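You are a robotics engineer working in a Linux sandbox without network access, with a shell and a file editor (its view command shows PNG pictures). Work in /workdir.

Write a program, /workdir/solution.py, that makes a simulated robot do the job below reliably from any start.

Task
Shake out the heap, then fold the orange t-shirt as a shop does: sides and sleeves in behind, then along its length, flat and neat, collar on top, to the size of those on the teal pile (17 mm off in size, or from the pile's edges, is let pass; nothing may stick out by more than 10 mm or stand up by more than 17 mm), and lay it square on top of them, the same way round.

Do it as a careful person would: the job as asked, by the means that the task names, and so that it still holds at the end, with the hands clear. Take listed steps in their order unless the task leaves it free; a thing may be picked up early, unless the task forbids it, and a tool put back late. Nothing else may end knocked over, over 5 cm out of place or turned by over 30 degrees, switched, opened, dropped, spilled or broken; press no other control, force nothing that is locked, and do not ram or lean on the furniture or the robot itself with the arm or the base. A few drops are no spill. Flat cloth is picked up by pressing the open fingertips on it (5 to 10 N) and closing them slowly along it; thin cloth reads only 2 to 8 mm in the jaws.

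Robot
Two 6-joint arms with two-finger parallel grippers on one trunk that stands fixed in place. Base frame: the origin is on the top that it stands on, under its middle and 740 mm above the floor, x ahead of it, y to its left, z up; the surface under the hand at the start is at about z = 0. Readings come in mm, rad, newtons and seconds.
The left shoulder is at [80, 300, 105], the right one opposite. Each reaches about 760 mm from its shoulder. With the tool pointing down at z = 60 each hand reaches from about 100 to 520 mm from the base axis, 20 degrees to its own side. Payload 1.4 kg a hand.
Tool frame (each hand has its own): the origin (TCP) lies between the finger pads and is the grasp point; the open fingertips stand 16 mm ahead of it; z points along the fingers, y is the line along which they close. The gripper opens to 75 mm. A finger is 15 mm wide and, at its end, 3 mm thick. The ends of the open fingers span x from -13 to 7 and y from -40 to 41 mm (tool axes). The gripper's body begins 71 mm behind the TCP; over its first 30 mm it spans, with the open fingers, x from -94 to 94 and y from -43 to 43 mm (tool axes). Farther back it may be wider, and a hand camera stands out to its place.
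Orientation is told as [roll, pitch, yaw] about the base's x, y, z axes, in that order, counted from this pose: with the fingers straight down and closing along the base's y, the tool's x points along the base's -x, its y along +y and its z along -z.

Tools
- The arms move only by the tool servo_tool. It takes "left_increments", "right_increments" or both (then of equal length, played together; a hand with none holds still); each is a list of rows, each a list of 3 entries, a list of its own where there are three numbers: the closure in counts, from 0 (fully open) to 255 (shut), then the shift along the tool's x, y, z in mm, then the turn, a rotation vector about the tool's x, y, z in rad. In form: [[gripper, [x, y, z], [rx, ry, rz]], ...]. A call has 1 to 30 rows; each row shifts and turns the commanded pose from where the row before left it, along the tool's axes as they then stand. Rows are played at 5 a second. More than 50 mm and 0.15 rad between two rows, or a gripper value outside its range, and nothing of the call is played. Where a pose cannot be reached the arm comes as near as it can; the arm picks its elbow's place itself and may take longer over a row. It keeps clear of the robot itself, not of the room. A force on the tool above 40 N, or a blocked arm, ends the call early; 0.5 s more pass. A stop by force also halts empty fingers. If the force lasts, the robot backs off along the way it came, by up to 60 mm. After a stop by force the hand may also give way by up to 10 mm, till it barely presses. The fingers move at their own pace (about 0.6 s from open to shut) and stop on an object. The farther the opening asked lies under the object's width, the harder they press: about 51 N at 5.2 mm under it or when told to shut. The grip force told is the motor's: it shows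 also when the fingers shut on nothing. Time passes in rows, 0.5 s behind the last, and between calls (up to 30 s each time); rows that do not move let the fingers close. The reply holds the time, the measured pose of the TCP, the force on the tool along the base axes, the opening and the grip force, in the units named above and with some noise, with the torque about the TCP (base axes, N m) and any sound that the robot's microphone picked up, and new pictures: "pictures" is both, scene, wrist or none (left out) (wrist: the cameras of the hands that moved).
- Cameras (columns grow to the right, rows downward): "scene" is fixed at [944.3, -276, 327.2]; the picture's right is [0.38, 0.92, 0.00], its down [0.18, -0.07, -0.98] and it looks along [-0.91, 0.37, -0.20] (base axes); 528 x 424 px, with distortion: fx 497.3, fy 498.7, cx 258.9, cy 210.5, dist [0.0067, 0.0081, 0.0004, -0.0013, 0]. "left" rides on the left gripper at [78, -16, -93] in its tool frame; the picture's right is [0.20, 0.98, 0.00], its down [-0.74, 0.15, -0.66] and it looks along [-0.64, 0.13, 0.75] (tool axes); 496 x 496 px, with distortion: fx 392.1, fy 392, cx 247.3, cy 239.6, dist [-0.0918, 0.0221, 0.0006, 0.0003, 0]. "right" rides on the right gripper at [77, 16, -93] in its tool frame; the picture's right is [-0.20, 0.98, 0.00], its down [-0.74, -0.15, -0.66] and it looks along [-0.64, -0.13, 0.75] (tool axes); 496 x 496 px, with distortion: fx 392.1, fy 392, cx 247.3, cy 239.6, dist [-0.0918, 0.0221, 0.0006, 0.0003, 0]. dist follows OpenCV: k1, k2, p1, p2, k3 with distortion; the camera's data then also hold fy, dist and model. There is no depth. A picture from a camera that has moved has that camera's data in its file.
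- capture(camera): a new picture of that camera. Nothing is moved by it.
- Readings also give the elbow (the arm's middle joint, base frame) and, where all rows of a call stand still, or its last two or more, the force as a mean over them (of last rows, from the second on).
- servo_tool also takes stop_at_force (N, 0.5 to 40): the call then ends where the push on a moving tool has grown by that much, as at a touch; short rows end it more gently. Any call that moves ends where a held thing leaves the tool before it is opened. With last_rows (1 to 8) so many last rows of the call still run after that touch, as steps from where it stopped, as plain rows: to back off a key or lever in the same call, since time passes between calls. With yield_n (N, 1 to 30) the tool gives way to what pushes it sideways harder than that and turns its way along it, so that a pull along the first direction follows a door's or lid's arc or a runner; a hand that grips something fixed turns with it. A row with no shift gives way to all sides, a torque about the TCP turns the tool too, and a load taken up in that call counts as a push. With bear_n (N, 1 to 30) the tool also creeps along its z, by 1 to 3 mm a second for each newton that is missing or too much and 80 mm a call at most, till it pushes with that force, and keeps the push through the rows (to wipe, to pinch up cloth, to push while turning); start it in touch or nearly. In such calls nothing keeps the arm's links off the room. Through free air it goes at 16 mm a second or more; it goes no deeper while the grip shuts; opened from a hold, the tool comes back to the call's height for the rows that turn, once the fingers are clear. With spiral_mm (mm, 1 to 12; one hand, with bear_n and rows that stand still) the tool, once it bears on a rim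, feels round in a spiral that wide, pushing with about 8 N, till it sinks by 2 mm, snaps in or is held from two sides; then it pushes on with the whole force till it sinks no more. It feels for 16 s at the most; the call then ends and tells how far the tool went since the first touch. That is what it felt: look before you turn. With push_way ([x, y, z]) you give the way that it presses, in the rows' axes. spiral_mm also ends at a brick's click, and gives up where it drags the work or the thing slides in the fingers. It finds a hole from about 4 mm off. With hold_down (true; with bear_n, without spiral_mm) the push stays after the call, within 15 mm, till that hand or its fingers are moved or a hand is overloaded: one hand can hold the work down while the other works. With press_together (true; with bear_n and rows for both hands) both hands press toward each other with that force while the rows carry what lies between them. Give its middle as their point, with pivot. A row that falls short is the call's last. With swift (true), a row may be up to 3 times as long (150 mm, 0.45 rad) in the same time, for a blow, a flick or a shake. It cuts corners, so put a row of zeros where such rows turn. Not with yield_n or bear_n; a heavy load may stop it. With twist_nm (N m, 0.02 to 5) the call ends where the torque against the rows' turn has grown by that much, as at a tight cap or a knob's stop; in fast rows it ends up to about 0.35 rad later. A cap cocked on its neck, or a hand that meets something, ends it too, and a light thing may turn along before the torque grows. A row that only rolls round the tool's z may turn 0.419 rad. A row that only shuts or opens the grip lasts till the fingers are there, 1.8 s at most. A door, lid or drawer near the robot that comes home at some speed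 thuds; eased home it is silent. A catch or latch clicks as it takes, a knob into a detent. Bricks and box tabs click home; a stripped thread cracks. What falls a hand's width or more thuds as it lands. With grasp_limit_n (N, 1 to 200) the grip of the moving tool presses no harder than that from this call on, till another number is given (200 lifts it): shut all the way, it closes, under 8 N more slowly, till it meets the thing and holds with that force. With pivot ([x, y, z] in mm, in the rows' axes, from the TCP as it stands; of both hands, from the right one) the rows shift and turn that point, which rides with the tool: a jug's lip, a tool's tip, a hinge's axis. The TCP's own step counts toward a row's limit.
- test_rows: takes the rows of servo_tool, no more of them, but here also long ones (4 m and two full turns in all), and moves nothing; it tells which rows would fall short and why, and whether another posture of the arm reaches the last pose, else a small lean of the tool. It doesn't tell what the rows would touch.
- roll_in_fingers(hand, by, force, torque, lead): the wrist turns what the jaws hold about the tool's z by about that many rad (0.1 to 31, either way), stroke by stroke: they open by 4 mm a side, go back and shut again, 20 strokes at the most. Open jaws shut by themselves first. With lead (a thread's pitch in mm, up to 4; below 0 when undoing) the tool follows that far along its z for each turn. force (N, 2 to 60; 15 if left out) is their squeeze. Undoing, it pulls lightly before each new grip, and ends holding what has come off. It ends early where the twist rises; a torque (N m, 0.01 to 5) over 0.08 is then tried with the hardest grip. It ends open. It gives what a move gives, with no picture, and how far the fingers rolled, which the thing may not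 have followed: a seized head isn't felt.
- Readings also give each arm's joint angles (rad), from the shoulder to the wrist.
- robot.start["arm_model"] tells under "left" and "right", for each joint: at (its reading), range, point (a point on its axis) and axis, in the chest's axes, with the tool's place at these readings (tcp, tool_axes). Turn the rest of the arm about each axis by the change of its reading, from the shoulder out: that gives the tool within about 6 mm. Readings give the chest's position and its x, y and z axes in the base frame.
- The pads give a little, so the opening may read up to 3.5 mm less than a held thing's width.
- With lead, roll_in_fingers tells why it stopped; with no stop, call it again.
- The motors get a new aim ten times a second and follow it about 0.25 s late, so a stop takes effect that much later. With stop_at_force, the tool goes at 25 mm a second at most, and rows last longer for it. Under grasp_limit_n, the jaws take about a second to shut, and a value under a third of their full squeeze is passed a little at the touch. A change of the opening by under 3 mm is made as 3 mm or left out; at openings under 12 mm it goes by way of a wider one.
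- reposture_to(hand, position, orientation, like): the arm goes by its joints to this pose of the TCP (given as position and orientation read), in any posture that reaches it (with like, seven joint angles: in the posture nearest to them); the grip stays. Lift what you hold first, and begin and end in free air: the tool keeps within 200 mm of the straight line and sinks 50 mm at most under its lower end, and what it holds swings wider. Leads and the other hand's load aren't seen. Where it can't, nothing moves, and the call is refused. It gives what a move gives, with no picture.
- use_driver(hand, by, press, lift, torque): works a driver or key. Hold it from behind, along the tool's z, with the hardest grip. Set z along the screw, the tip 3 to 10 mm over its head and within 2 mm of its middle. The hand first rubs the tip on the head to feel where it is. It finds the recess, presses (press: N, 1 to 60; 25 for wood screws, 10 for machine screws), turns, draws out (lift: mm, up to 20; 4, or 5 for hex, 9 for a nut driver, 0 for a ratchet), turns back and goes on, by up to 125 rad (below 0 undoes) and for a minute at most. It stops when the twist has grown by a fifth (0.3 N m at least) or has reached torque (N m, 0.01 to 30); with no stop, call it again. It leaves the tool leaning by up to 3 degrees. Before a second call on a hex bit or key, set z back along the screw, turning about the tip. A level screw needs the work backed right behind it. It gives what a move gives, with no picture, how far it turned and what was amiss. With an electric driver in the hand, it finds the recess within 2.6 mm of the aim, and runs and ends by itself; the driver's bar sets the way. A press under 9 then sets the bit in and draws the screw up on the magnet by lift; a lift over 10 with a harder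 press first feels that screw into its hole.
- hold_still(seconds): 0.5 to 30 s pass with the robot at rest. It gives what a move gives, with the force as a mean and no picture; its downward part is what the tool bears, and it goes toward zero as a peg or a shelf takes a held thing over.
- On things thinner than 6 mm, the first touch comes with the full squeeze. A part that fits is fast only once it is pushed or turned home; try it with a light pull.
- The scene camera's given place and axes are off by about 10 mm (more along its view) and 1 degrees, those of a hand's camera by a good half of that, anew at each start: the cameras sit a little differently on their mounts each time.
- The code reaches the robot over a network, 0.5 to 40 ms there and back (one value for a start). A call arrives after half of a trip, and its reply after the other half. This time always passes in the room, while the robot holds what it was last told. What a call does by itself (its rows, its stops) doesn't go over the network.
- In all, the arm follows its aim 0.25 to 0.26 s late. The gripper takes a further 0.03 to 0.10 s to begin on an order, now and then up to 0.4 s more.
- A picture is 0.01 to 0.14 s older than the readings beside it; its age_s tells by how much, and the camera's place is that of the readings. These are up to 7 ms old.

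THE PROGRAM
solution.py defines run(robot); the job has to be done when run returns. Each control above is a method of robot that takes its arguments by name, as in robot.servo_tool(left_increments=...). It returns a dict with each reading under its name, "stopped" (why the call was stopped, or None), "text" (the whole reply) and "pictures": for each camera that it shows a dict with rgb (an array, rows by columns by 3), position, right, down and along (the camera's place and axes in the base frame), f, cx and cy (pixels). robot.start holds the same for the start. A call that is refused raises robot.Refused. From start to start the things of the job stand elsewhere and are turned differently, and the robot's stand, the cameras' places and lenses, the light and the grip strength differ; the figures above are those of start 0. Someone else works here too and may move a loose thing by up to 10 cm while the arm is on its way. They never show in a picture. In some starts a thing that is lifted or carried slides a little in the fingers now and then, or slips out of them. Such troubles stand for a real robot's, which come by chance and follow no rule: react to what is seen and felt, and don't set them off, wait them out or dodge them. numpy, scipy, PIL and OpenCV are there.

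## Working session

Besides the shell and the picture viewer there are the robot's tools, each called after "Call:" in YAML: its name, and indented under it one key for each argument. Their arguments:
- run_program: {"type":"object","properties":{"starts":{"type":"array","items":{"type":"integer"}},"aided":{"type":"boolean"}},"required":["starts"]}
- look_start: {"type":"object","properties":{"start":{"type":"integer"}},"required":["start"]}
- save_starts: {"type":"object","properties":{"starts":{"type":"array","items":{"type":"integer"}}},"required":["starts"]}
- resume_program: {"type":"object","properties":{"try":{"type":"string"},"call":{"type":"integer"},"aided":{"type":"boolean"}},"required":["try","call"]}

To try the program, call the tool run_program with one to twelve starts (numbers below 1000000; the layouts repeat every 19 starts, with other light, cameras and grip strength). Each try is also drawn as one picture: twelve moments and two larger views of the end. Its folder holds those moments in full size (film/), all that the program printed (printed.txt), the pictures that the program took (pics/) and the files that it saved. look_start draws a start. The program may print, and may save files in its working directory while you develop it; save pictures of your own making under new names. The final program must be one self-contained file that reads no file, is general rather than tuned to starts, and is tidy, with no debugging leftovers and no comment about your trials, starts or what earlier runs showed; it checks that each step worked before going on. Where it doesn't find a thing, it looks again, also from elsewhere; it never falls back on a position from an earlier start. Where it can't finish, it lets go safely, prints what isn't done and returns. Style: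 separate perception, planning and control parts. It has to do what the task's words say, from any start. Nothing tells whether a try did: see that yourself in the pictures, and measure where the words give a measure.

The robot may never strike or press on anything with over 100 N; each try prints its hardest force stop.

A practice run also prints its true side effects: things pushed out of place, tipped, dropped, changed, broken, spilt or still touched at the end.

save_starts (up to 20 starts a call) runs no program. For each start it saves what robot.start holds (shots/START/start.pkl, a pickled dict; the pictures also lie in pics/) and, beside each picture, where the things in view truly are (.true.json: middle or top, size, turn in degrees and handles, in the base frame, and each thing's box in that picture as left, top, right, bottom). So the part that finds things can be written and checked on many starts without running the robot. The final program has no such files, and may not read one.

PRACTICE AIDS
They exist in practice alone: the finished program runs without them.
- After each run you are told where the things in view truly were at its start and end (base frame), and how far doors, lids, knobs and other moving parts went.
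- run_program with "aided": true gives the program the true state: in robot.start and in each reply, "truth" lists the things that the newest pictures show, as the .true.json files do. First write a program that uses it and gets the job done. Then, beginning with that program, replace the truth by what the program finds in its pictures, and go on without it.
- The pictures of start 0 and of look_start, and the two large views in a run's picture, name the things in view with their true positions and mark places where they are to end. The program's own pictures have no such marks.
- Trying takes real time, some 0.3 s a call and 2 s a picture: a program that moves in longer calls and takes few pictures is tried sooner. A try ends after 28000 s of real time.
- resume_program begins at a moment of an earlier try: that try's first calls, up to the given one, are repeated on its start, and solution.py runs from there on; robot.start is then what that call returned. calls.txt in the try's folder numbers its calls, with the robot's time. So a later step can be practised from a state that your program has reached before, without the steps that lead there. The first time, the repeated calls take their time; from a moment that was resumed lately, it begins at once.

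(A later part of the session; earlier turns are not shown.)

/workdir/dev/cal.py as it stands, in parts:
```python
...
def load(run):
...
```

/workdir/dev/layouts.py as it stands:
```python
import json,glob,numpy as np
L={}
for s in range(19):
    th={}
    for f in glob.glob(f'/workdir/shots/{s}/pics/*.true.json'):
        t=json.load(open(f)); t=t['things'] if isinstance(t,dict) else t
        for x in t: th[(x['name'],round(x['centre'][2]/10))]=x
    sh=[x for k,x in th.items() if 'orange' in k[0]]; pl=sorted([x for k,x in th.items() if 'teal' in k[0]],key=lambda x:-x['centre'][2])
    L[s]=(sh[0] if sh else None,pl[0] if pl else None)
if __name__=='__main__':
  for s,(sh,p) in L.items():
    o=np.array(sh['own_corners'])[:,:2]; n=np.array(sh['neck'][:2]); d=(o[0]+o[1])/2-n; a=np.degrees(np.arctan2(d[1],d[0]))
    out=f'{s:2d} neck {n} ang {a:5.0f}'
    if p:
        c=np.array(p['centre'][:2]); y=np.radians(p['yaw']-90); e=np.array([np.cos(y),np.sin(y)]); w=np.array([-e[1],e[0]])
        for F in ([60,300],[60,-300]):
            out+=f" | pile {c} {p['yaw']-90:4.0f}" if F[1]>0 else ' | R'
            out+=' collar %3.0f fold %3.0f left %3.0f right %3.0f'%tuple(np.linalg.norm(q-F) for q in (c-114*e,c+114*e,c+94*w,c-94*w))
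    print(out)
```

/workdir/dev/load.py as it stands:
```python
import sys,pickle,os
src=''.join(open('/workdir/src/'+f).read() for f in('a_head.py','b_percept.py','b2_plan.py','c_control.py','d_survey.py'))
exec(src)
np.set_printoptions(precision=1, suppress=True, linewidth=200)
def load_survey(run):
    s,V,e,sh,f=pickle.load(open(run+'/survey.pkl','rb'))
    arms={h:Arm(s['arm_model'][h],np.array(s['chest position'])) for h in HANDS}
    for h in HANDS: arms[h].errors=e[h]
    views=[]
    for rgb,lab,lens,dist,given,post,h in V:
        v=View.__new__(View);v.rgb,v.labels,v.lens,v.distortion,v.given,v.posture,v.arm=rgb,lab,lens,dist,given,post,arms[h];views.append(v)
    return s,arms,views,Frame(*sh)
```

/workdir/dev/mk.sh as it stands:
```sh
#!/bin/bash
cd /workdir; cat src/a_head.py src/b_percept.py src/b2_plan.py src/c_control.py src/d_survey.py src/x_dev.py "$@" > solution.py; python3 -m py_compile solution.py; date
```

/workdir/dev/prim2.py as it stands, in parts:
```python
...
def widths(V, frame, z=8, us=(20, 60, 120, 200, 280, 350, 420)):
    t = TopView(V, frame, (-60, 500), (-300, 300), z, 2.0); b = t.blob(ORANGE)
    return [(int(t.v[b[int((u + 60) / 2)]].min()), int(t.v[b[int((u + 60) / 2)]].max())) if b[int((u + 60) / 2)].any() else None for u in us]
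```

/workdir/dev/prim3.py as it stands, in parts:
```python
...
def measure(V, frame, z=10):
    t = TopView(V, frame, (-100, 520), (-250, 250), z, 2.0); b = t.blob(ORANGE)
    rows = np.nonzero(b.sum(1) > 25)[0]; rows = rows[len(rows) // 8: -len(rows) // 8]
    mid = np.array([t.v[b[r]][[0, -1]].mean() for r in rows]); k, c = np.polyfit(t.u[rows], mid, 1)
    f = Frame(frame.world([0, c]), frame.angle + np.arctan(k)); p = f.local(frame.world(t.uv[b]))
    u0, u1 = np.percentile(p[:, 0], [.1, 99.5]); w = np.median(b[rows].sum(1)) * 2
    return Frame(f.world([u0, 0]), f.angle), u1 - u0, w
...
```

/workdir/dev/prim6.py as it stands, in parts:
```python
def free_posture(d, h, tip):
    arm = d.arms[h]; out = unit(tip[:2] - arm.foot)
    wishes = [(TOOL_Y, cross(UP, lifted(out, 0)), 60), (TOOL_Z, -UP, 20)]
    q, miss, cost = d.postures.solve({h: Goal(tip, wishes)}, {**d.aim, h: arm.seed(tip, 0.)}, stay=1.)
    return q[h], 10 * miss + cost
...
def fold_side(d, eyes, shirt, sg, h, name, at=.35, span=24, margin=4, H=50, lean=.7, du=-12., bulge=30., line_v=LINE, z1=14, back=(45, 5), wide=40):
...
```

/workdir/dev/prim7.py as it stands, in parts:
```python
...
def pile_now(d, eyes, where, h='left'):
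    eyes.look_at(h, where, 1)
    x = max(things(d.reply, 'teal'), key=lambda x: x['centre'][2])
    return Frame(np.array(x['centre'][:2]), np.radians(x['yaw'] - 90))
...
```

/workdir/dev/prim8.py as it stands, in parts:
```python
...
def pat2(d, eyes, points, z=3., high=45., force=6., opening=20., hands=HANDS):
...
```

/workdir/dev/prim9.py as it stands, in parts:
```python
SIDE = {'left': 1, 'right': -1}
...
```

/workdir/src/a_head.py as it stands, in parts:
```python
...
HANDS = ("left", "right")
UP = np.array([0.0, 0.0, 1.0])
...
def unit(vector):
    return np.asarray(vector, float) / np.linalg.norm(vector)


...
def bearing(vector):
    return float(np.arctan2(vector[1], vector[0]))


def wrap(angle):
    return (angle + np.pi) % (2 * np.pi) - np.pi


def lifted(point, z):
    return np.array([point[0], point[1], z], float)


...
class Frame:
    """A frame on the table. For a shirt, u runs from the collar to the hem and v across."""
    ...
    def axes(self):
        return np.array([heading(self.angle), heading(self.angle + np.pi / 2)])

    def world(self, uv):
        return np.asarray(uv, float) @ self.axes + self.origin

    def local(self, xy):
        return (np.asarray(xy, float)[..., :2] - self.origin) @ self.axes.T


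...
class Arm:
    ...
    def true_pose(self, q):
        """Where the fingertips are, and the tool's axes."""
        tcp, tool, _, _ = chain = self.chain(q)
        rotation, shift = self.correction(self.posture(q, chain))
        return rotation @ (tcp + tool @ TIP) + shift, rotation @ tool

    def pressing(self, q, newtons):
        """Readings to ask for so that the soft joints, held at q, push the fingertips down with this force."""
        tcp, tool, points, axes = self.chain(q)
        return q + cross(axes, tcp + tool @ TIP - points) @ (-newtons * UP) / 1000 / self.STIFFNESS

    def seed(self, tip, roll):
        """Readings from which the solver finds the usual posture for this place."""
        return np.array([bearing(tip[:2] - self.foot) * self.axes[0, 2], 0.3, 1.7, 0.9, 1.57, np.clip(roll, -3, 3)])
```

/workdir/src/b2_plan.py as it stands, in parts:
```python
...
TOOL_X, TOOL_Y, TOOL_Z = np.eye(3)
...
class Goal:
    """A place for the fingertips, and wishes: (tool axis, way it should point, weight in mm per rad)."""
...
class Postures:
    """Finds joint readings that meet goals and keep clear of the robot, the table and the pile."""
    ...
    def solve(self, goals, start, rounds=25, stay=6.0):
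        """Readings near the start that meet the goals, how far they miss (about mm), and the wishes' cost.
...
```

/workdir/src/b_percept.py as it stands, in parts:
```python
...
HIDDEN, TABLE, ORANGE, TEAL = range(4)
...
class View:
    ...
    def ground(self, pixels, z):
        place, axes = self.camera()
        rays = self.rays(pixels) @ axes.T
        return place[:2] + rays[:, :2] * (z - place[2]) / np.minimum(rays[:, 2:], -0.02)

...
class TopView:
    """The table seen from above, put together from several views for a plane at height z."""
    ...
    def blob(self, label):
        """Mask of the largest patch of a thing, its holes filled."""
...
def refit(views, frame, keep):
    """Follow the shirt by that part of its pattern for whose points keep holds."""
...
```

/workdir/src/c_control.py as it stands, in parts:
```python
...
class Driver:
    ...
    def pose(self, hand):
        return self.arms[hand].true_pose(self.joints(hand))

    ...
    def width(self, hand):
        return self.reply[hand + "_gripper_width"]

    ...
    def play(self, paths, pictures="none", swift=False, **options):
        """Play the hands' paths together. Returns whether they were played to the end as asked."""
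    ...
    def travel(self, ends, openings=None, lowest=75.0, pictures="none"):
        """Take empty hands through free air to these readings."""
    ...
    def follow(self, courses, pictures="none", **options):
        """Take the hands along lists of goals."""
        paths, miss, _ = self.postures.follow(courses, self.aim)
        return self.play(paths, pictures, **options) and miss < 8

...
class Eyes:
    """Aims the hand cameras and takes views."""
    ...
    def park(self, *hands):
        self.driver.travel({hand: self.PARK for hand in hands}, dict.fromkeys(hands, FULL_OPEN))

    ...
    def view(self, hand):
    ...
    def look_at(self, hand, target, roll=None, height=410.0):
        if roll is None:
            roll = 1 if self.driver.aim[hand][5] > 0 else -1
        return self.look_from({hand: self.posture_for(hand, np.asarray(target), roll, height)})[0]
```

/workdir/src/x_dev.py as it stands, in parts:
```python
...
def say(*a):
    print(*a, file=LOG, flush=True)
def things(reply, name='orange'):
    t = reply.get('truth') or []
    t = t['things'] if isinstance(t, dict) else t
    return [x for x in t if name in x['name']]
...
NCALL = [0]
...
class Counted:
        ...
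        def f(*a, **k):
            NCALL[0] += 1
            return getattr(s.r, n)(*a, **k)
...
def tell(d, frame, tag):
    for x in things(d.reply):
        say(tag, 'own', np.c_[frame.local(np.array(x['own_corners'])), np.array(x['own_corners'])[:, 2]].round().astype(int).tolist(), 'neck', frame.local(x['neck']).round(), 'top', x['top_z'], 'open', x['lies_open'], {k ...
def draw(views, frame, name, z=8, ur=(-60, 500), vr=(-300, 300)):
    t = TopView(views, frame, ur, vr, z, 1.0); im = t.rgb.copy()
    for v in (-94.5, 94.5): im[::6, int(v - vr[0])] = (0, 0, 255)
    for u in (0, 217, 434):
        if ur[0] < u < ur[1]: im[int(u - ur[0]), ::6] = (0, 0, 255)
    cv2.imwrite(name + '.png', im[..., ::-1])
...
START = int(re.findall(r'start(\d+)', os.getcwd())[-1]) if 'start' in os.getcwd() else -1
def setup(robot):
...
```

View /workdir/tmp.png

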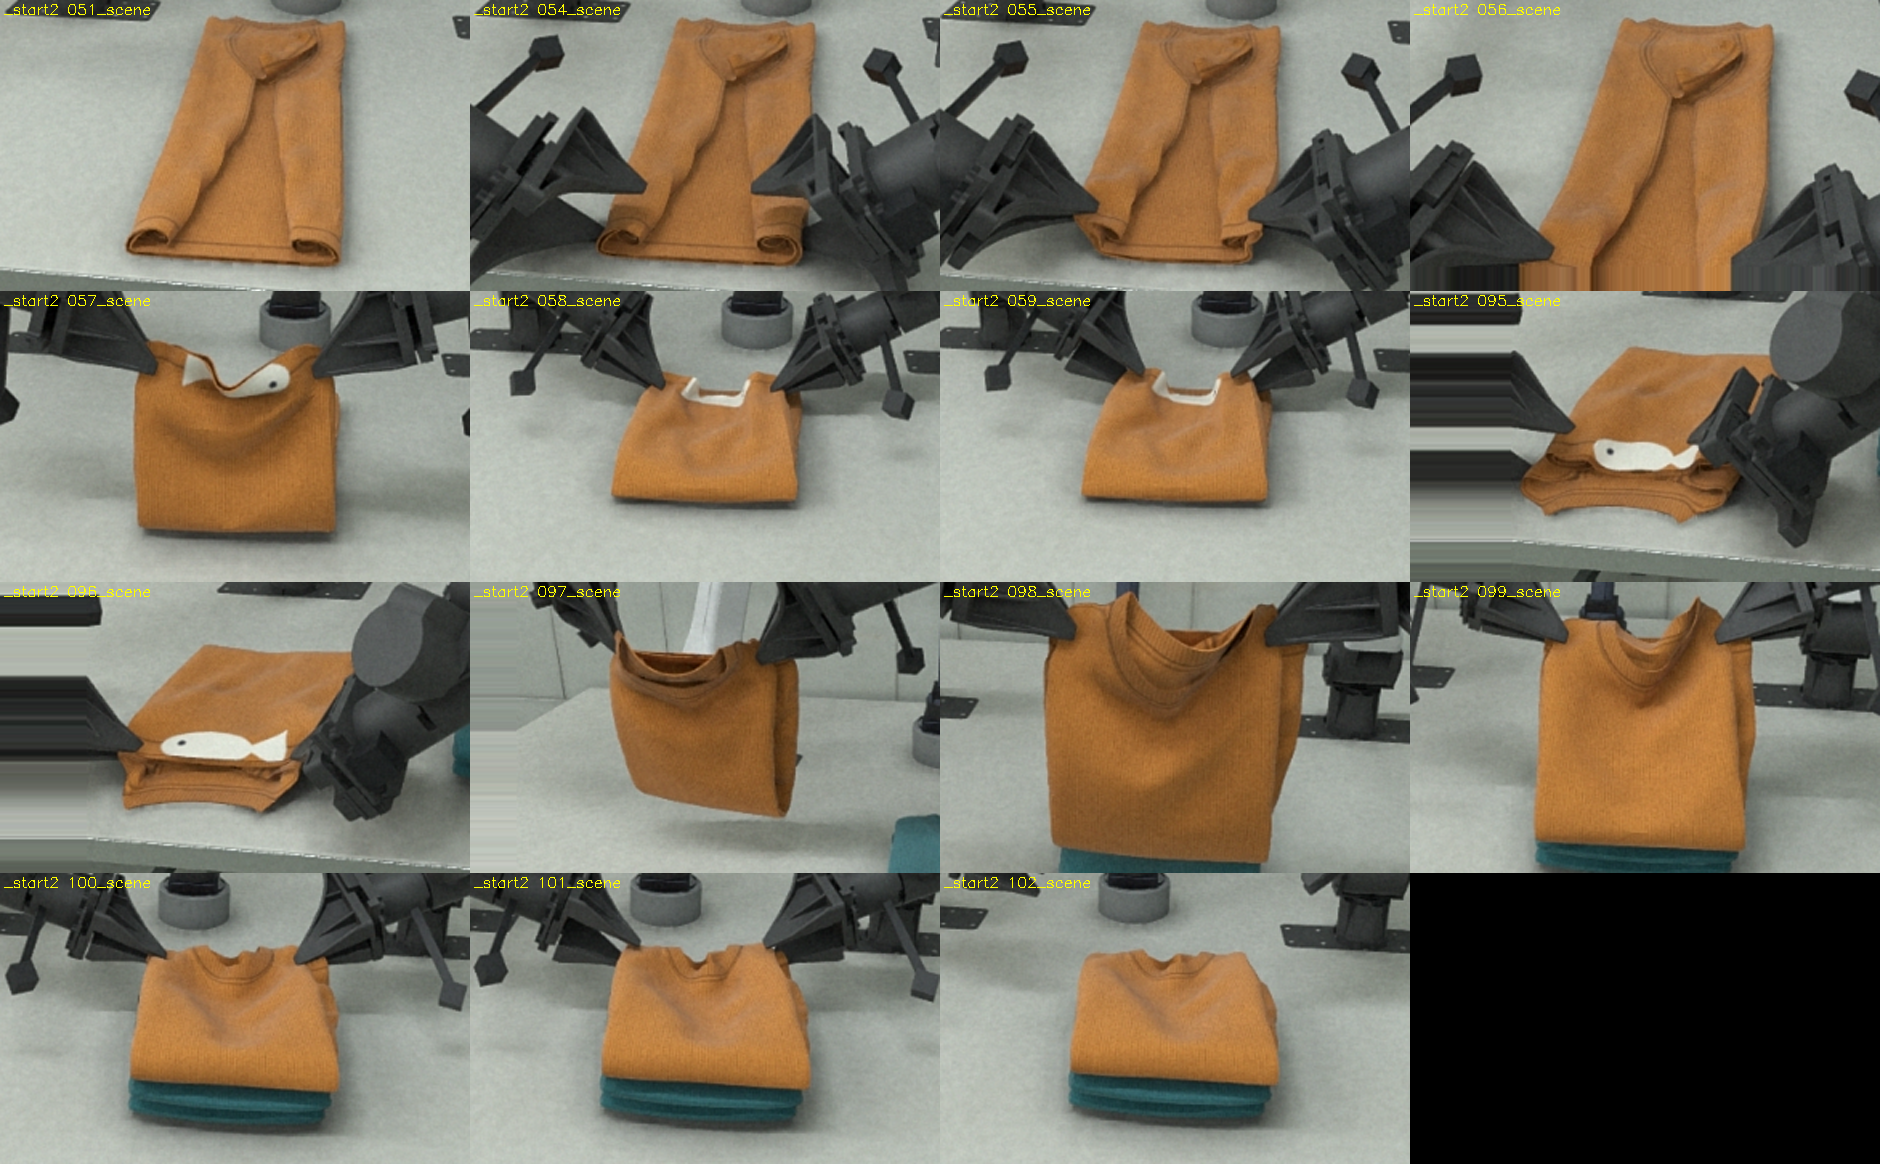

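```bash
cd /workdir && cat > dev/p6.py <<'EOF'
exec(open('/workdir/dev/load.py').read()); exec(open('/workdir/dev/prim9.py').read())
import layouts
s,arms,views,shirt=load_survey('/workdir/runs/006_start12')
np.set_printoptions(precision=2, suppress=True, linewidth=200)
P=Postures(arms); PARK=Eyes.PARK
def page(f,uv,z,pitch,sign,opening=0.):
    v=lifted(f.axes[1],0); zz=-np.sin(pitch)*v-np.cos(pitch)*UP; y=-np.cos(pitch)*v+np.sin(pitch)*UP
    return Goal(lifted(f.world(uv),z),[(TOOL_Z,zz,40),(TOOL_Y,sign*y,60)],opening)
def check(name,h,f,p,verbose=False):
    for sign in (1,-1):
        G=[page(f,[0,70],14,1.15,sign)]+[page(f,[0,-90+160*np.cos(t)],14+170*np.sin(t),1.15*(1-t/1.57),sign) for t in np.linspace(0,1.57,5)[1:]]
        a=f.world([0,-90]); b=p.world([0,90])
        G+=[page(Frame(a+t*(b-a),f.angle+t*wrap(p.angle-f.angle)),[0,0],250,0,sign) for t in np.linspace(0,1,6)]
        G+=[page(p,[0,90-160*np.sin(t)],58+160*np.cos(t),-1.15*t/1.57,sign) for t in np.linspace(0,1.57,6)]
        arm=arms[h]; roll=wrap(bearing(-sign*f.axes[1])-np.pi/2-bearing(G[0].tip[:2]-arm.foot))*arm.axes[5,2]
        q={x:PARK for x in HANDS}; q[h]=arm.seed(G[0].tip,roll)
        q,_,_=P.solve({h:G[0]},q,stay=1.,rounds=40); out=[]
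        for g in G:
            q,miss,cost=P.solve({h:g},q)
            dev=[np.degrees(np.arccos(np.clip(arm.true_pose(q[h])[1]@a@w,-1,1))) for a,w,_ in g.wishes]
            out.append([miss,*dev])
            if verbose: print(g.tip.round(),'%.1f'%miss,np.round(dev),q[h])
        D=np.array(out); print(name,h,sign,'miss %.1f'%D[:,0].max(),'start',D[0,1:].round(),'max',D[:,1:].max(0).round(),'end',D[-1,1:].round())
for k,(sh,p) in layouts.L.items():
    pile=Frame(np.array(p['centre'][:2]),np.radians(p['yaw']-90))
    if k in (3,16,18):
        check(k,'right',Frame(np.array([380.,-250]),np.radians(30)),pile)
    else: check(k,'left',Frame(np.array([240.,0]),0.),pile,k==2)
EOF
cd dev && python3 p6.py
```

```text
0 left 1 miss 1.4 start [ 8. 16.] max [ 39. 105.] end [18. 14.]
0 left -1 miss 0.4 start [2. 3.] max [31. 17.] end [0. 0.]
1 left 1 miss 1.0 start [ 8. 16.] max [35. 90.] end [7. 9.]
1 left -1 miss 0.4 start [2. 3.] max [31. 17.] end [1. 0.]
[240.  70.  14.] 0.4 [ 8. 16.] [ 0.59 -0.37  2.95 -0.25  0.79 -1.96]
[240.  58.  79.] 0.2 [5. 8.] [ 0.81 -0.6   2.65  0.31  1.1  -1.96]
[240.  23. 134.] 0.1 [5. 3.] [ 1.02 -0.37  2.18  0.72  1.34 -1.96]
[240. -29. 171.] 0.0 [1. 1.] [ 1.15  0.06  1.56  1.19  1.45 -1.95]
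[240. -90. 184.] 0.2 [13.  7.] [ 1.31  0.42  1.06  1.44  1.7  -1.84]
[240. -90. 250.] 0.3 [25. 14.] [ 1.38  0.33  1.    1.44  1.87 -1.85]
[264.  29. 250.] 0.2 [23.  8.] [ 1.22 -0.03  1.41  1.44  1.85 -1.96]
[288. 147. 250.] 0.4 [29. 14.] [ 1.05 -0.33  1.71  1.44  2.   -1.96]
[311. 266. 250.] 0.8 [38. 36.] [ 0.75 -0.46  1.87  1.44  2.18 -1.96]
[335. 385. 250.] 1.0 [37. 69.] [ 0.22 -0.28  1.75  1.44  2.18 -1.96]
[359. 503. 250.] 1.3 [31. 97.] [-0.25  0.04  1.42  1.44  2.09 -1.96]
[359. 503. 218.] 1.0 [29. 97.] [-0.25  0.1   1.46  1.44  2.08 -1.96]
[347. 455. 210.] 1.0 [32. 81.] [ 0.01 -0.01  1.74  1.44  2.35 -1.96]
[336. 412. 187.] 0.9 [30. 62.] [ 0.25 -0.05  2.    1.44  2.52 -1.96]
[327. 378. 152.] 0.7 [24. 43.] [ 0.43 -0.    2.18  1.44  2.59 -1.96]
[322. 356. 108.] 0.4 [16. 26.] [ 0.55  0.18  2.26  1.44  2.58 -1.96]
[320. 348.  58.] 0.2 [12. 11.] [ 0.58  0.46  2.25  1.41  2.56 -1.96]
2 left 1 miss 1.3 start [ 8. 16.] max [38. 97.] end [12. 11.]
[240.  70.  14.] 0.2 [2. 3.] [ 0.32  0.09  2.72 -0.34  0.56  0.68]
[240.  58.  79.] 0.0 [1. 1.] [ 0.46 -0.18  2.41  0.36  0.81  0.7 ]
[240.  23. 134.] 0.0 [1. 1.] [ 0.7  -0.09  1.94  0.82  1.13  0.82]
[240. -29. 171.] 0.0 [1. 1.] [0.91 0.24 1.33 1.26 1.39 0.97]
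[240. -90. 184.] 0.3 [17. 10.] [1.13 0.5  0.88 1.44 1.7  1.14]
[240. -90. 250.] 0.4 [31. 17.] [1.19 0.4  0.79 1.44 1.86 1.13]
[264.  29. 250.] 0.3 [26.  9.] [0.98 0.1  1.16 1.44 1.8  0.89]
[288. 147. 250.] 0.2 [25.  4.] [ 0.64 -0.13  1.37  1.44  1.71  0.53]
[311. 266. 250.] 0.2 [24.  0.] [ 0.15 -0.2   1.44  1.44  1.58  0.04]
[335. 385. 250.] 0.2 [24.  5.] [-0.31 -0.09  1.34  1.44  1.45 -0.44]
[359. 503. 250.] 0.2 [26.  9.] [-0.63  0.16  1.09  1.44  1.36 -0.79]
[359. 503. 218.] 0.2 [19.  7.] [-0.6   0.21  1.14  1.44  1.42 -0.79]
[347. 455. 210.] 0.1 [6. 1.] [-0.34  0.13  1.3   1.44  1.72 -0.59]
[336. 412. 187.] 0.0 [0. 0.] [-0.08  0.05  1.54  1.36  2.   -0.33]
[327. 378. 152.] 0.0 [0. 0.] [ 0.17  0.01  1.81  1.23  2.25 -0.06]
[322. 356. 108.] 0.0 [0. 0.] [0.36 0.11 2.   1.14 2.47 0.22]
[320. 348.  58.] 0.0 [1. 0.] [0.47 0.36 2.1  1.08 2.66 0.51]
2 left -1 miss 0.4 start [2. 3.] max [31. 17.] end [1. 0.]
3 right 1 miss 5.1 start [42. 37.] max [70. 90.] end [10. 21.]
3 right -1 miss 0.3 start [2. 3.] max [31.  5.] end [0. 0.]
4 left 1 miss 10.4 start [ 8. 16.] max [ 43. 118.] end [28. 11.]
4 left -1 miss 2.7 start [2. 3.] max [31. 20.] end [15. 20.]
5 left 1 miss 1.4 start [ 8. 16.] max [36. 73.] end [9. 6.]
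5 left -1 miss 0.4 start [2. 3.] max [31. 17.] end [9. 2.]
6 left 1 miss 1.0 start [ 8. 16.] max [34. 85.] end [ 7. 14.]
6 left -1 miss 0.4 start [2. 3.] max [31. 17.] end [1. 0.]
7 left 1 miss 1.1 start [ 8. 16.] max [ 37. 100.] end [16. 14.]
7 left -1 miss 0.4 start [2. 3.] max [31. 17.] end [0. 0.]
8 left 1 miss 1.0 start [ 8. 16.] max [ 38. 110.] end [24. 17.]
8 left -1 miss 0.4 start [2. 3.] max [31. 17.] end [1. 0.]
9 left 1 miss 12.7 start [ 8. 16.] max [ 38. 100.] end [18.  5.]
9 left -1 miss 4.5 start [2. 3.] max [33. 17.] end [19.  6.]
10 left 1 miss 1.3 start [ 8. 16.] max [ 39. 103.] end [9. 8.]
10 left -1 miss 0.4 start [2. 3.] max [31. 17.] end [12.  1.]
11 left 1 miss 1.2 start [ 8. 16.] max [35. 52.] end [24.  7.]
11 left -1 miss 0.4 start [2. 3.] max [31. 17.] end [27.  7.]
12 left 1 miss 5.3 start [ 8. 16.] max [ 38. 112.] end [27. 22.]
12 left -1 miss 0.4 start [2. 3.] max [35. 17.] end [1. 0.]
13 left 1 miss 1.5 start [ 8. 16.] max [43. 88.] end [2. 3.]
13 left -1 miss 0.4 start [2. 3.] max [31. 17.] end [0. 0.]
14 left 1 miss 1.1 start [ 8. 16.] max [33. 52.] end [24.  7.]
14 left -1 miss 0.5 start [2. 3.] max [31. 17.] end [27.  7.]
15 left 1 miss 5.2 start [ 8. 16.] max [40. 53.] end [22.  6.]
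15 left -1 miss 0.4 start [2. 3.] max [31. 17.] end [25.  7.]
16 right 1 miss 4.0 start [42. 37.] max [70. 78.] end [13. 19.]
16 right -1 miss 0.2 start [2. 3.] max [29.  5.] end [10.  2.]
17 left 1 miss 1.1 start [ 8. 16.] max [ 37. 101.] end [14. 12.]
17 left -1 miss 0.4 start [2. 3.] max [31. 17.] end [0. 0.]
18 right 1 miss 3.9 start [42. 37.] max [70. 98.] end [13. 25.]
18 right -1 miss 0.3 start [2. 3.] max [36.  8.] end [0. 0.]
```

```bash
cd /workdir && cat > dev/p7.py <<'EOF'
exec(open('/workdir/dev/load.py').read()); exec(open('/workdir/dev/prim9.py').read())
s,arms,views,shirt=load_survey('/workdir/runs/006_start12')
np.set_printoptions(precision=2, suppress=True, linewidth=200)
P=Postures(arms)
def side(f,h,u,half,z,lean,roll,toe=0.):
    ahead, inward = lifted(f.axes[0], 0), -SIDE[h] * lifted(f.axes[1], 0)
    zz = np.sin(lean) * inward - np.cos(lean) * UP; y = np.cos(lean) * inward + np.sin(lean) * UP
    y = -SIDE[h] * (np.cos(roll) * y - np.sin(roll) * ahead)
    zz = np.cos(toe)*zz+np.sin(toe)*ahead; y=unit(y-zz*(y@zz))
    return Goal(lifted(f.world([u,SIDE[h]*half]),z),[(TOOL_Z,zz,20),(TOOL_Y,y,60)])
def check(o,a,l1,toe1,verbose=False,ue=50):
    f=Frame(np.array(o,float),np.radians(a)); R=(404-ue)/2
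    C=[{h:side(f,h,ue+R+R*np.cos(t),70,28+130*np.sin(t),np.interp(t,[0,1.57,3.14],[1.15,1.2,l1]),min(t*1.05,3.0),toe1*max(0,t/1.57-1)) for h in HANDS} for t in np.linspace(0,np.pi,13)]
    q={h: np.r_[P.arms[h].seed(C[0][h].tip, .3)[:4], .8, .3] for h in HANDS}
    q,_,_=P.solve(C[0],q,stay=1.,rounds=40); out=[]
    for c in C:
        q,miss,cost=P.solve(c,q)
        dev=[np.degrees(np.arccos(np.clip(arms[h].true_pose(q[h])[1]@a_@w,-1,1))) for h in HANDS for a_,w,_ in c[h].wishes]
        out.append([miss,*dev])
        if verbose: print(c['left'].tip.round(),'%.1f'%miss,np.round(dev),q['left'],q['right'], (arms['left'].true_pose(q['left'])[1][:,2]))
    D=np.array(out); print(o,a,l1,toe1,'miss %.1f'%D[:,0].max(),'start',D[0,1:].round(),'max',D[:,1:].max(0).round(),'end',D[-1,1:].round())
check((72,0),0,.6,-.3,True)
for o,a in (((72,0),0),((85,-35),1),((100,-46),-5),((110,0),0)):
    for l1,t1 in ((.4,0),(.6,0),(.6,-.3),(.8,-.5),(1.0,-.6)): check(o,a,l1,t1)
EOF
cd dev && python3 p7.py
```

```text
[476.  70.  28.] 0.5 [8. 0. 0. 0.] [0.15 0.97 1.17 0.93 0.41 0.11] [0.15 0.76 1.54 0.44 0.45 0.38] [-0.13 -0.9  -0.41]
[470.  70.  62.] 0.0 [4. 0. 1. 0.] [ 0.16  0.78  1.32  0.81  0.43 -0.01] [0.16 0.63 1.58 0.46 0.44 0.18] [-0.07 -0.91 -0.42]
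[452.  70.  93.] 0.0 [3. 0. 1. 0.] [ 0.18  0.59  1.47  0.73  0.44 -0.18] [ 0.17  0.49  1.65  0.48  0.44 -0.05] [-0.04 -0.91 -0.41]
[424.  70. 120.] 0.0 [2. 0. 1. 0.] [ 0.2   0.4   1.64  0.67  0.44 -0.36] [ 0.2   0.32  1.76  0.51  0.44 -0.28] [-0.02 -0.91 -0.41]
[388.  70. 141.] 0.0 [1. 0. 0. 0.] [ 0.23  0.19  1.82  0.61  0.45 -0.55] [ 0.23  0.13  1.9   0.52  0.45 -0.51] [-0.01 -0.92 -0.4 ]
[345.  70. 154.] 0.0 [1. 0. 1. 0.] [ 0.28 -0.05  2.02  0.54  0.47 -0.72] [ 0.28 -0.09  2.07  0.5   0.47 -0.7 ] [-0.01 -0.92 -0.39]
[299.  70. 158.] 0.0 [1. 0. 1. 0.] [ 0.34 -0.29  2.23  0.46  0.5  -0.87] [ 0.35 -0.33  2.26  0.44  0.51 -0.86] [-0.   -0.92 -0.38]
[253.  70. 154.] 0.0 [1. 0. 1. 0.] [ 0.45 -0.47  2.32  0.57  0.59 -1.11] [ 0.46 -0.5   2.35  0.55  0.6  -1.1 ] [-0.05 -0.9  -0.44]
[211.  70. 141.] 0.0 [2. 0. 4. 1.] [ 0.6  -0.6   2.38  0.66  0.69 -1.33] [ 0.58 -0.6   2.4   0.67  0.65 -1.37] [-0.12 -0.85 -0.52]
[174.  70. 120.] 0.1 [ 9.  2. 11.  2.] [ 0.66 -0.6   2.44  0.78  0.64 -1.68] [ 0.64 -0.6   2.47  0.79  0.6  -1.73] [-0.28 -0.79 -0.54]
[146.  70.  93.] 0.1 [10.  1. 12.  1.] [ 0.79 -0.6   2.51  0.8   0.71 -1.92] [ 0.77 -0.6   2.53  0.8   0.68 -1.96] [-0.36 -0.7  -0.61]
[128.  70.  62.] 0.1 [6. 3. 8. 4.] [ 0.98 -0.6   2.57  0.72  0.89 -1.96] [ 0.98 -0.6   2.59  0.72  0.89 -1.96] [-0.35 -0.59 -0.73]
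[122.  70.  28.] 0.0 [2. 0. 3. 0.] [ 1.08 -0.55  2.66  0.58  0.98 -1.89] [ 1.09 -0.58  2.69  0.56  0.99 -1.87] [-0.33 -0.54 -0.78]
(72, 0) 0 0.6 -0.3 miss 0.5 start [8. 0. 0. 0.] max [10.  3. 12.  4.] end [2. 0. 3. 0.]
(72, 0) 0 0.4 0 miss 0.5 start [8. 0. 0. 0.] max [19.  4. 22.  5.] end [4. 0. 5. 0.]
(72, 0) 0 0.6 0 miss 0.5 start [8. 0. 0. 0.] max [24.  4. 25.  5.] end [18.  1. 20.  1.]
(72, 0) 0 0.6 -0.3 miss 0.5 start [8. 0. 0. 0.] max [10.  3. 12.  4.] end [2. 0. 3. 0.]
(72, 0) 0 0.8 -0.5 miss 0.5 start [8. 0. 0. 0.] max [ 8. 11.  6. 12.] end [8. 4. 6. 6.]
(72, 0) 0 1.0 -0.6 miss 1.0 start [8. 0. 0. 0.] max [12. 19. 10. 20.] end [12. 14. 10. 15.]
(85, -35) 1 0.4 0 miss 0.2 start [10.  0.  0.  0.] max [10.  0. 18.  7.] end [ 3.  0. 14.  1.]
(85, -35) 1 0.6 0 miss 1.2 start [10.  0.  0.  0.] max [10.  5. 20. 15.] end [ 0.  0. 18.  9.]
(85, -35) 1 0.6 -0.3 miss 0.3 start [10.  0.  0.  0.] max [10.  0. 10. 14.] end [0. 0. 5. 7.]
(85, -35) 1 0.8 -0.5 miss 1.0 start [10.  0.  0.  0.] max [10.  1. 15. 22.] end [ 5.  1. 15. 17.]
(85, -35) 1 1.0 -0.6 miss 0.8 start [10.  0.  0.  0.] max [13.  1. 22. 30.] end [13.  0. 22. 27.]
(100, -46) -5 0.4 0 miss 0.3 start [0. 0. 0. 0.] max [ 2.  0. 20. 11.] end [ 1.  0. 17.  2.]
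(100, -46) -5 0.6 0 miss 0.5 start [0. 0. 0. 0.] max [ 2.  0. 23. 18.] end [ 1.  0. 21. 12.]
(100, -46) -5 0.6 -0.3 miss 0.4 start [0. 0. 0. 0.] max [ 2.  0. 13. 16.] end [ 2.  0.  7. 10.]
(100, -46) -5 0.8 -0.5 miss 0.6 start [0. 0. 0. 0.] max [15.  2. 17. 25.] end [15.  2. 16. 20.]
(100, -46) -5 1.0 -0.6 miss 0.8 start [0. 0. 0. 0.] max [21.  2. 23. 33.] end [21.  2. 23. 30.]
(110, 0) 0 0.4 0 miss 0.1 start [0. 0. 0. 0.] max [ 6.  1. 10.  2.] end [2. 0. 2. 0.]
(110, 0) 0 0.6 0 miss 0.5 start [0. 0. 0. 0.] max [14.  3. 16.  4.] end [ 9.  0. 11.  0.]
(110, 0) 0 0.6 -0.3 miss 0.1 start [0. 0. 0. 0.] max [4. 2. 3. 3.] end [4. 0. 3. 0.]
(110, 0) 0 0.8 -0.5 miss 0.4 start [0. 0. 0. 0.] max [16.  9. 15. 11.] end [16.  4. 15.  5.]
(110, 0) 0 1.0 -0.6 miss 0.8 start [0. 0. 0. 0.] max [20. 17. 18. 18.] end [20. 12. 18. 14.]
```

```bash
cd /workdir && cat > dev/prim10.py <<'EOF'
SIDE = {'left': 1, 'right': -1}
from dataclasses import replace
@dataclass
class Jaws:
    """A hand at a side edge: tip (u, v, z) in the frame; it leans toward the cloth's middle from that side."""
    frame: Frame
    side: int
    u: float
    v: float
    z: float
    lean: float
    roll: float = 0.
    toe: float = 0.
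    opening: float = 0.
    def goal(self):
        ahead, inward = lifted(self.frame.axes[0], 0), -self.side * lifted(self.frame.axes[1], 0)
        z = np.sin(self.lean) * inward - np.cos(self.lean) * UP; y = np.cos(self.lean) * inward + np.sin(self.lean) * UP
        y = -self.side * (np.cos(self.roll) * y - np.sin(self.roll) * ahead)
        z = np.cos(self.toe) * z + np.sin(self.toe) * ahead
        return Goal(lifted(self.frame.world([self.u, self.side * self.v]), self.z), [(TOOL_Z, z, 30), (TOOL_Y, unit(y - z * (y @ z)), 60)], self.opening)
    def opened(self, opening):
        """The same place for the lower fingertip, at another opening."""
        k = (opening - self.opening) / 2 * np.sign(self.lean)
        return replace(self, v=self.v - k * np.cos(self.lean), z=self.z + k * np.sin(self.lean), opening=opening)
    def moved(self, out=0., up=0., along=0.):
        return replace(self, v=self.v + out * np.sign(self.lean), z=self.z + up, u=self.u + along)
def between(a, b, n):
    out = []
    for t in np.linspace(0, 1, n + 1)[1:]:
        f = Frame(a.frame.origin + t * (b.frame.origin - a.frame.origin), a.frame.angle + t * wrap(b.frame.angle - a.frame.angle))
        out.append(Jaws(f, a.side, *(getattr(a, k) + t * (getattr(b, k) - getattr(a, k)) for k in ('u', 'v', 'z', 'lean', 'roll', 'toe', 'opening'))))
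    return out
def go(d, J, pics='none'): return d.follow({h: [j.goal() for j in js] for h, js in J.items()}, pics)
def low_tip(d, h, f):
    tip, tool = d.pose(h); low = tip - np.sign(tool[2, 1]) * tool[:, 1] * d.width(h) / 2
    return np.r_[f.local(low), low[2], d.width(h)].round(1).tolist()
def scoop(d, E, depth=22., opening=54., force=1.5, gap=14., bite=18., pics='both'):
    """E: shut jaws with their tip at the edge, on the ground."""
    P = d.postures; at = lambda e, s, k: e.moved(-s, k, s * np.tan(e.toe)).opened(opening)
    seeds = {h: np.r_[P.arms[h].seed(e.goal().tip, .3)[:4], .8, .3] for h, e in E.items()}
    q, miss, cost = P.solve({h: at(e, -gap - 10, 70).goal() for h, e in E.items()}, {**d.aim, **seeds}, stay=1., rounds=40); say('scoop', miss, cost)
    d.travel({h: q[h] for h in E}, dict.fromkeys(E, opening), lowest=90)
    go(d, {h: [at(e, -gap, k) for k in (45, 25, 10, 2)] for h, e in E.items()})
    paths, miss, _ = P.follow({h: [at(e, s, 0).goal() for s in np.r_[-gap, np.linspace(-gap, depth, 8), depth]] for h, e in E.items()}, d.aim)
    d.play({h: [(d.arms[h].pressing(x, force), w) for x, w in paths[h]] for h in E}, pics); say('   low', [(low_tip(d, h, e.frame), e.u, e.v) for h, e in E.items()])
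    J, taut = {}, {}
    for h, e in E.items():
        k = at(e, depth, 3); shut = e.moved(-depth - 3, 16, (depth + 3) * np.tan(e.toe)); taut[h] = shut.moved(depth + 3 - bite, 6)
        J[h] = [k] + between(k, shut, 6) + [shut] + between(shut, taut[h], 2)
    go(d, J, pics); say('   shut', [low_tip(d, h, e.frame) for h, e in E.items()])
    return taut
def slide_out(d, K, opening=26., out=50., rise=4., pics='both'):
    J = {}
    for h, k in K.items():
        wide = k.opened(opening); away = wide.moved(out, rise, -out * np.tan(k.toe))
        J[h] = between(k, wide, 2) + [wide] + between(wide, away, 6) + between(away, away.moved(5, 70), 2)
    go(d, J, pics)
def quarter(t, power):
    c, s = np.cos(t), np.sin(t); r = (abs(c) ** power + abs(s) ** power) ** (-1 / power)
    return c * r, s * r
def hem_flip(d, eyes, f, L, W, uc=30., to=20., H=150., bite=18., depth=22., zend=30., lean=1.2, lean1=.6, toe1=-.3, force=1.5, out=dict(out=35, rise=25)):
    K = scoop(d, {h: Jaws(f, s, L - uc, W / 2, 1., lean) for h, s in SIDE.items()}, bite=bite, depth=depth, force=force); tell(d, f, 'hem scooped')
    a, b = L - uc, to + uc; J = {h: [] for h in HANDS}
    for t in np.linspace(0, np.pi, 29)[1:]:
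        for h, k in K.items():
            z0 = k.z if t < np.pi / 2 else zend
            J[h].append(replace(k, u=(a + b) / 2 + (a - b) / 2 * np.cos(t), z=z0 + (H - z0) * np.sin(t), lean=np.interp(t, [0, 1.57, 3.14], [lean, 1.2, lean1]), roll=min(1.05 * t, 3.), toe=toe1 * max(0, t / 1.57 - 1)))
    go(d, {h: j[:14] for h, j in J.items()}, 'both'); tell(d, f, 'hem up')
    go(d, {h: j[14:] for h, j in J.items()}, 'both'); tell(d, f, 'hem down')
    say('   end', [low_tip(d, h, f) for h in HANDS]); slide_out(d, {h: j[-1] for h, j in J.items()}, **out); eyes.park(*HANDS)
def press_on(d, h, p, z=8., force=4., opening=40.):
    low, cost = free_posture(d, h, lifted(p, z)); say('press cost', cost)
    tool = d.arms[h].true_pose(low)[1]; wishes = [(TOOL_Y, tool[:, 1], 60), (TOOL_Z, tool[:, 2], 20)]
    near, mid, top = (d.postures.solve({h: Goal(lifted(p, z + k), wishes)}, {h: low})[0][h] for k in (6, 25, 70))
    d.travel({h: top}, {h: opening}, lowest=z + 70)
    d.play({h: [(q, opening) for q in (mid, near, d.arms[h].pressing(low, force))]})
    return {h: [(q, opening) for q in (near, mid, top)]}
def page(d, eyes, h, f, L, W, goal, uc=.5, depth=26., lean=1.2, toe=.35, over=8., zend=22., power=1.8, clear=30., hold=True, lean1=1.1, force=1.5, out={}):
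    """f, goal: u from the neck points."""
    other = HANDS[h == 'left']; u = L * uc; zt = 42
    if hold: lift = press_on(d, other, f.world([L / 2, -W / 2 + 35]))
    k = scoop(d, {h: Jaws(f, 1, u - depth * np.tan(toe), W / 2, 1., lean, toe=toe)}, depth=depth, bite=depth + 3, force=force)[h]; tell(d, f, 'scooped')
    if hold: d.play(lift); eyes.park(other)
    R = W / 2 + k.v; up, down = [], []
    for t in np.linspace(0, np.pi / 2, 15)[1:]:
        c, s = np.cos(t), np.sin(t); up.append(replace(k, v=-W / 2 + 35 + (R - 35) * c, z=k.z + (R + 25 - k.z) * s, lean=lean * (1 - t / 1.571)))
    high = replace(up[-1], z=zt + R + clear + 15); top = replace(high, frame=goal, v=W / 2 + over)
    touch = replace(top, z=zt + R)
    for t in np.linspace(0, np.pi / 2, 19)[1:]:
        c, s = quarter(t, power); down.append(replace(touch, v=touch.v - (R + over) * s, z=zt + zend + (R - zend) * c, lean=-lean1 * t / 1.571))
    for name, js in (('up1', up[:7]), ('up', up[7:] + between(up[-1], high, 3)), ('over', between(high, top, 22) + [top] * 2), ('touch', between(top, touch, 4)), ('down1', down[:9]), ('down2', down[9:])):
        go(d, {h: js}, 'both'); tell(d, goal, name)
    say('   end', low_tip(d, h, goal), 'want', k.u, -k.v); slide_out(d, {h: down[-1]}, **out)
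EOF
cat > dev/e20.py <<'EOF'
def sides(d, eyes, shirt):
    for sg in (-1, 1):
        h, name = HANDS[sg < 0], 'm%d' % (1 + (sg > 0))
        w = fold_side(d, eyes, shirt, sg, h, name, line_v=90., at=.25, z1=14 if sg < 0 else 22, H=50, du=-15, bulge=20, span=29, back=(30, 15), wide=34)
        keep = (lambda uv: uv[:, 1] > -50) if sg < 0 else (lambda uv: np.abs(uv[:, 1]) < 58)
        V = [eyes.look_at(h, shirt.world([u, 20 * sg]), 1) for u in (110, 340)]
        shirt = refit(V, shirt, keep); x = things(d.reply)[0]
        W = [k[sg > 0] for k in widths(V, shirt)]
        line = np.polyfit((20, 60, 120, 200, 280, 350, 420), W, 1)
        pts = [[u, np.polyval(line, u) - 12 * sg] for u in np.linspace(415, 30, 8)] + [[100, 15 * sg], [120, -35 * sg], [160, -5 * sg]]
        pat2(d, eyes, [shirt.world(p) for p in pts], hands=[h], high=45 if sg < 0 else 55)
        V = [eyes.look_at(h, shirt.world([u, 0]), 1) for u in (110, 340)]; eyes.park(h)
        shirt = refit(V, shirt, keep)
        draw(V, shirt, name); y = things(d.robot.capture(camera='scene'))[0]
        say('RESULT', START, name, w, x['top_z'], y['top_z'], W, [k[sg > 0] for k in widths(V, shirt)])
    say('STAGE1 at call', NCALL[0])
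    return shirt, V
def hem(d, eyes, shirt, V, P):
    f, L, W = measure(V, shirt, 6); t = TopView(V, f, (L - 40, L - 15), (-150, 150), 5, 1.); c = t.v[t.blob(ORANGE).mean(0) > .5]
    say('RESULT strip', L, W, 'hem', c[0], c[-1]); f = Frame(f.origin, f.angle + (c[0] + c[-1]) / 2 / L)
    hem_flip(d, eyes, f, L, c[-1] - c[0], **P)
    say('STAGE2 at call', NCALL[0], f.origin, f.angle)
def packet(d, eyes, f, name, z=12):
    V = [eyes.look_at(h, f.world([110, 0]), 1) if not eyes.park(HANDS[h == 'left']) else 0 for h in ('right', 'left')]; f, L, W = measure(V, f, z); f, L, W = measure(V, f, z)
    draw(V, f, name, z + 3, (-80, 320), (-200, 200)); say('RESULT', name, f.origin, f.angle, L, W); tell(d, f, 'RESULT ' + name)
    return f, L, W
def last(d, eyes, shirt, P):
    f, L, W = packet(d, eyes, shirt, 'packet')
    pile = pile_now(d, eyes, np.array([330., 400])); eyes.park('left')
    collar = Frame(pile.world([-L / 2, 0]), pile.angle)
    page(d, eyes, 'left', f, L, W, collar, **P)
    V = [eyes.look_at('left', pile.origin, 1)]; draw(V, collar, 'laid', 55, (-80, 320), (-200, 200)); tell(d, collar, 'RESULT laid')
    pat2(d, eyes, [collar.world([u, v]) for u, vs in ((205, (-70, 70)), (130, (70, -70)), (45, (-70, 0, 70))) for v in vs], z=52, high=60, hands=['left'])
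    moved = pile_now(d, eyes, pile.origin); draw([eyes.view('left')], collar, 'patted', 55, (-80, 320), (-200, 200)); tell(d, collar, 'RESULT patted'); say('RESULT pile moved', pile.local(moved.origin), moved.angle - pile.angle)
    eyes.park(*HANDS)
def run(robot):
    d, eyes, shirt = setup(robot)
    P = {2: dict(hem=dict(), page=dict()),
         5: dict(hem=dict(), page=dict(hold=False)),
         12: dict(hem=dict(lean=1.3), page=dict(lean=1.3, depth=32)),
         17: dict(hem=dict(lean=1.1, force=.5), page=dict(lean=1.1, force=.5, uc=.47))}[START]
    if robot.start['clock'] == 0:
        shirt, V = sides(d, eyes, shirt); hem(d, eyes, shirt, V, P['hem'])
    last(d, eyes, shirt, P['page'])
EOF
dev/mk.sh dev/prim2.py dev/prim3.py dev/prim6.py dev/prim7.py dev/prim8.py dev/prim10.py dev/e20.py
```

```text
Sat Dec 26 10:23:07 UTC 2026
```

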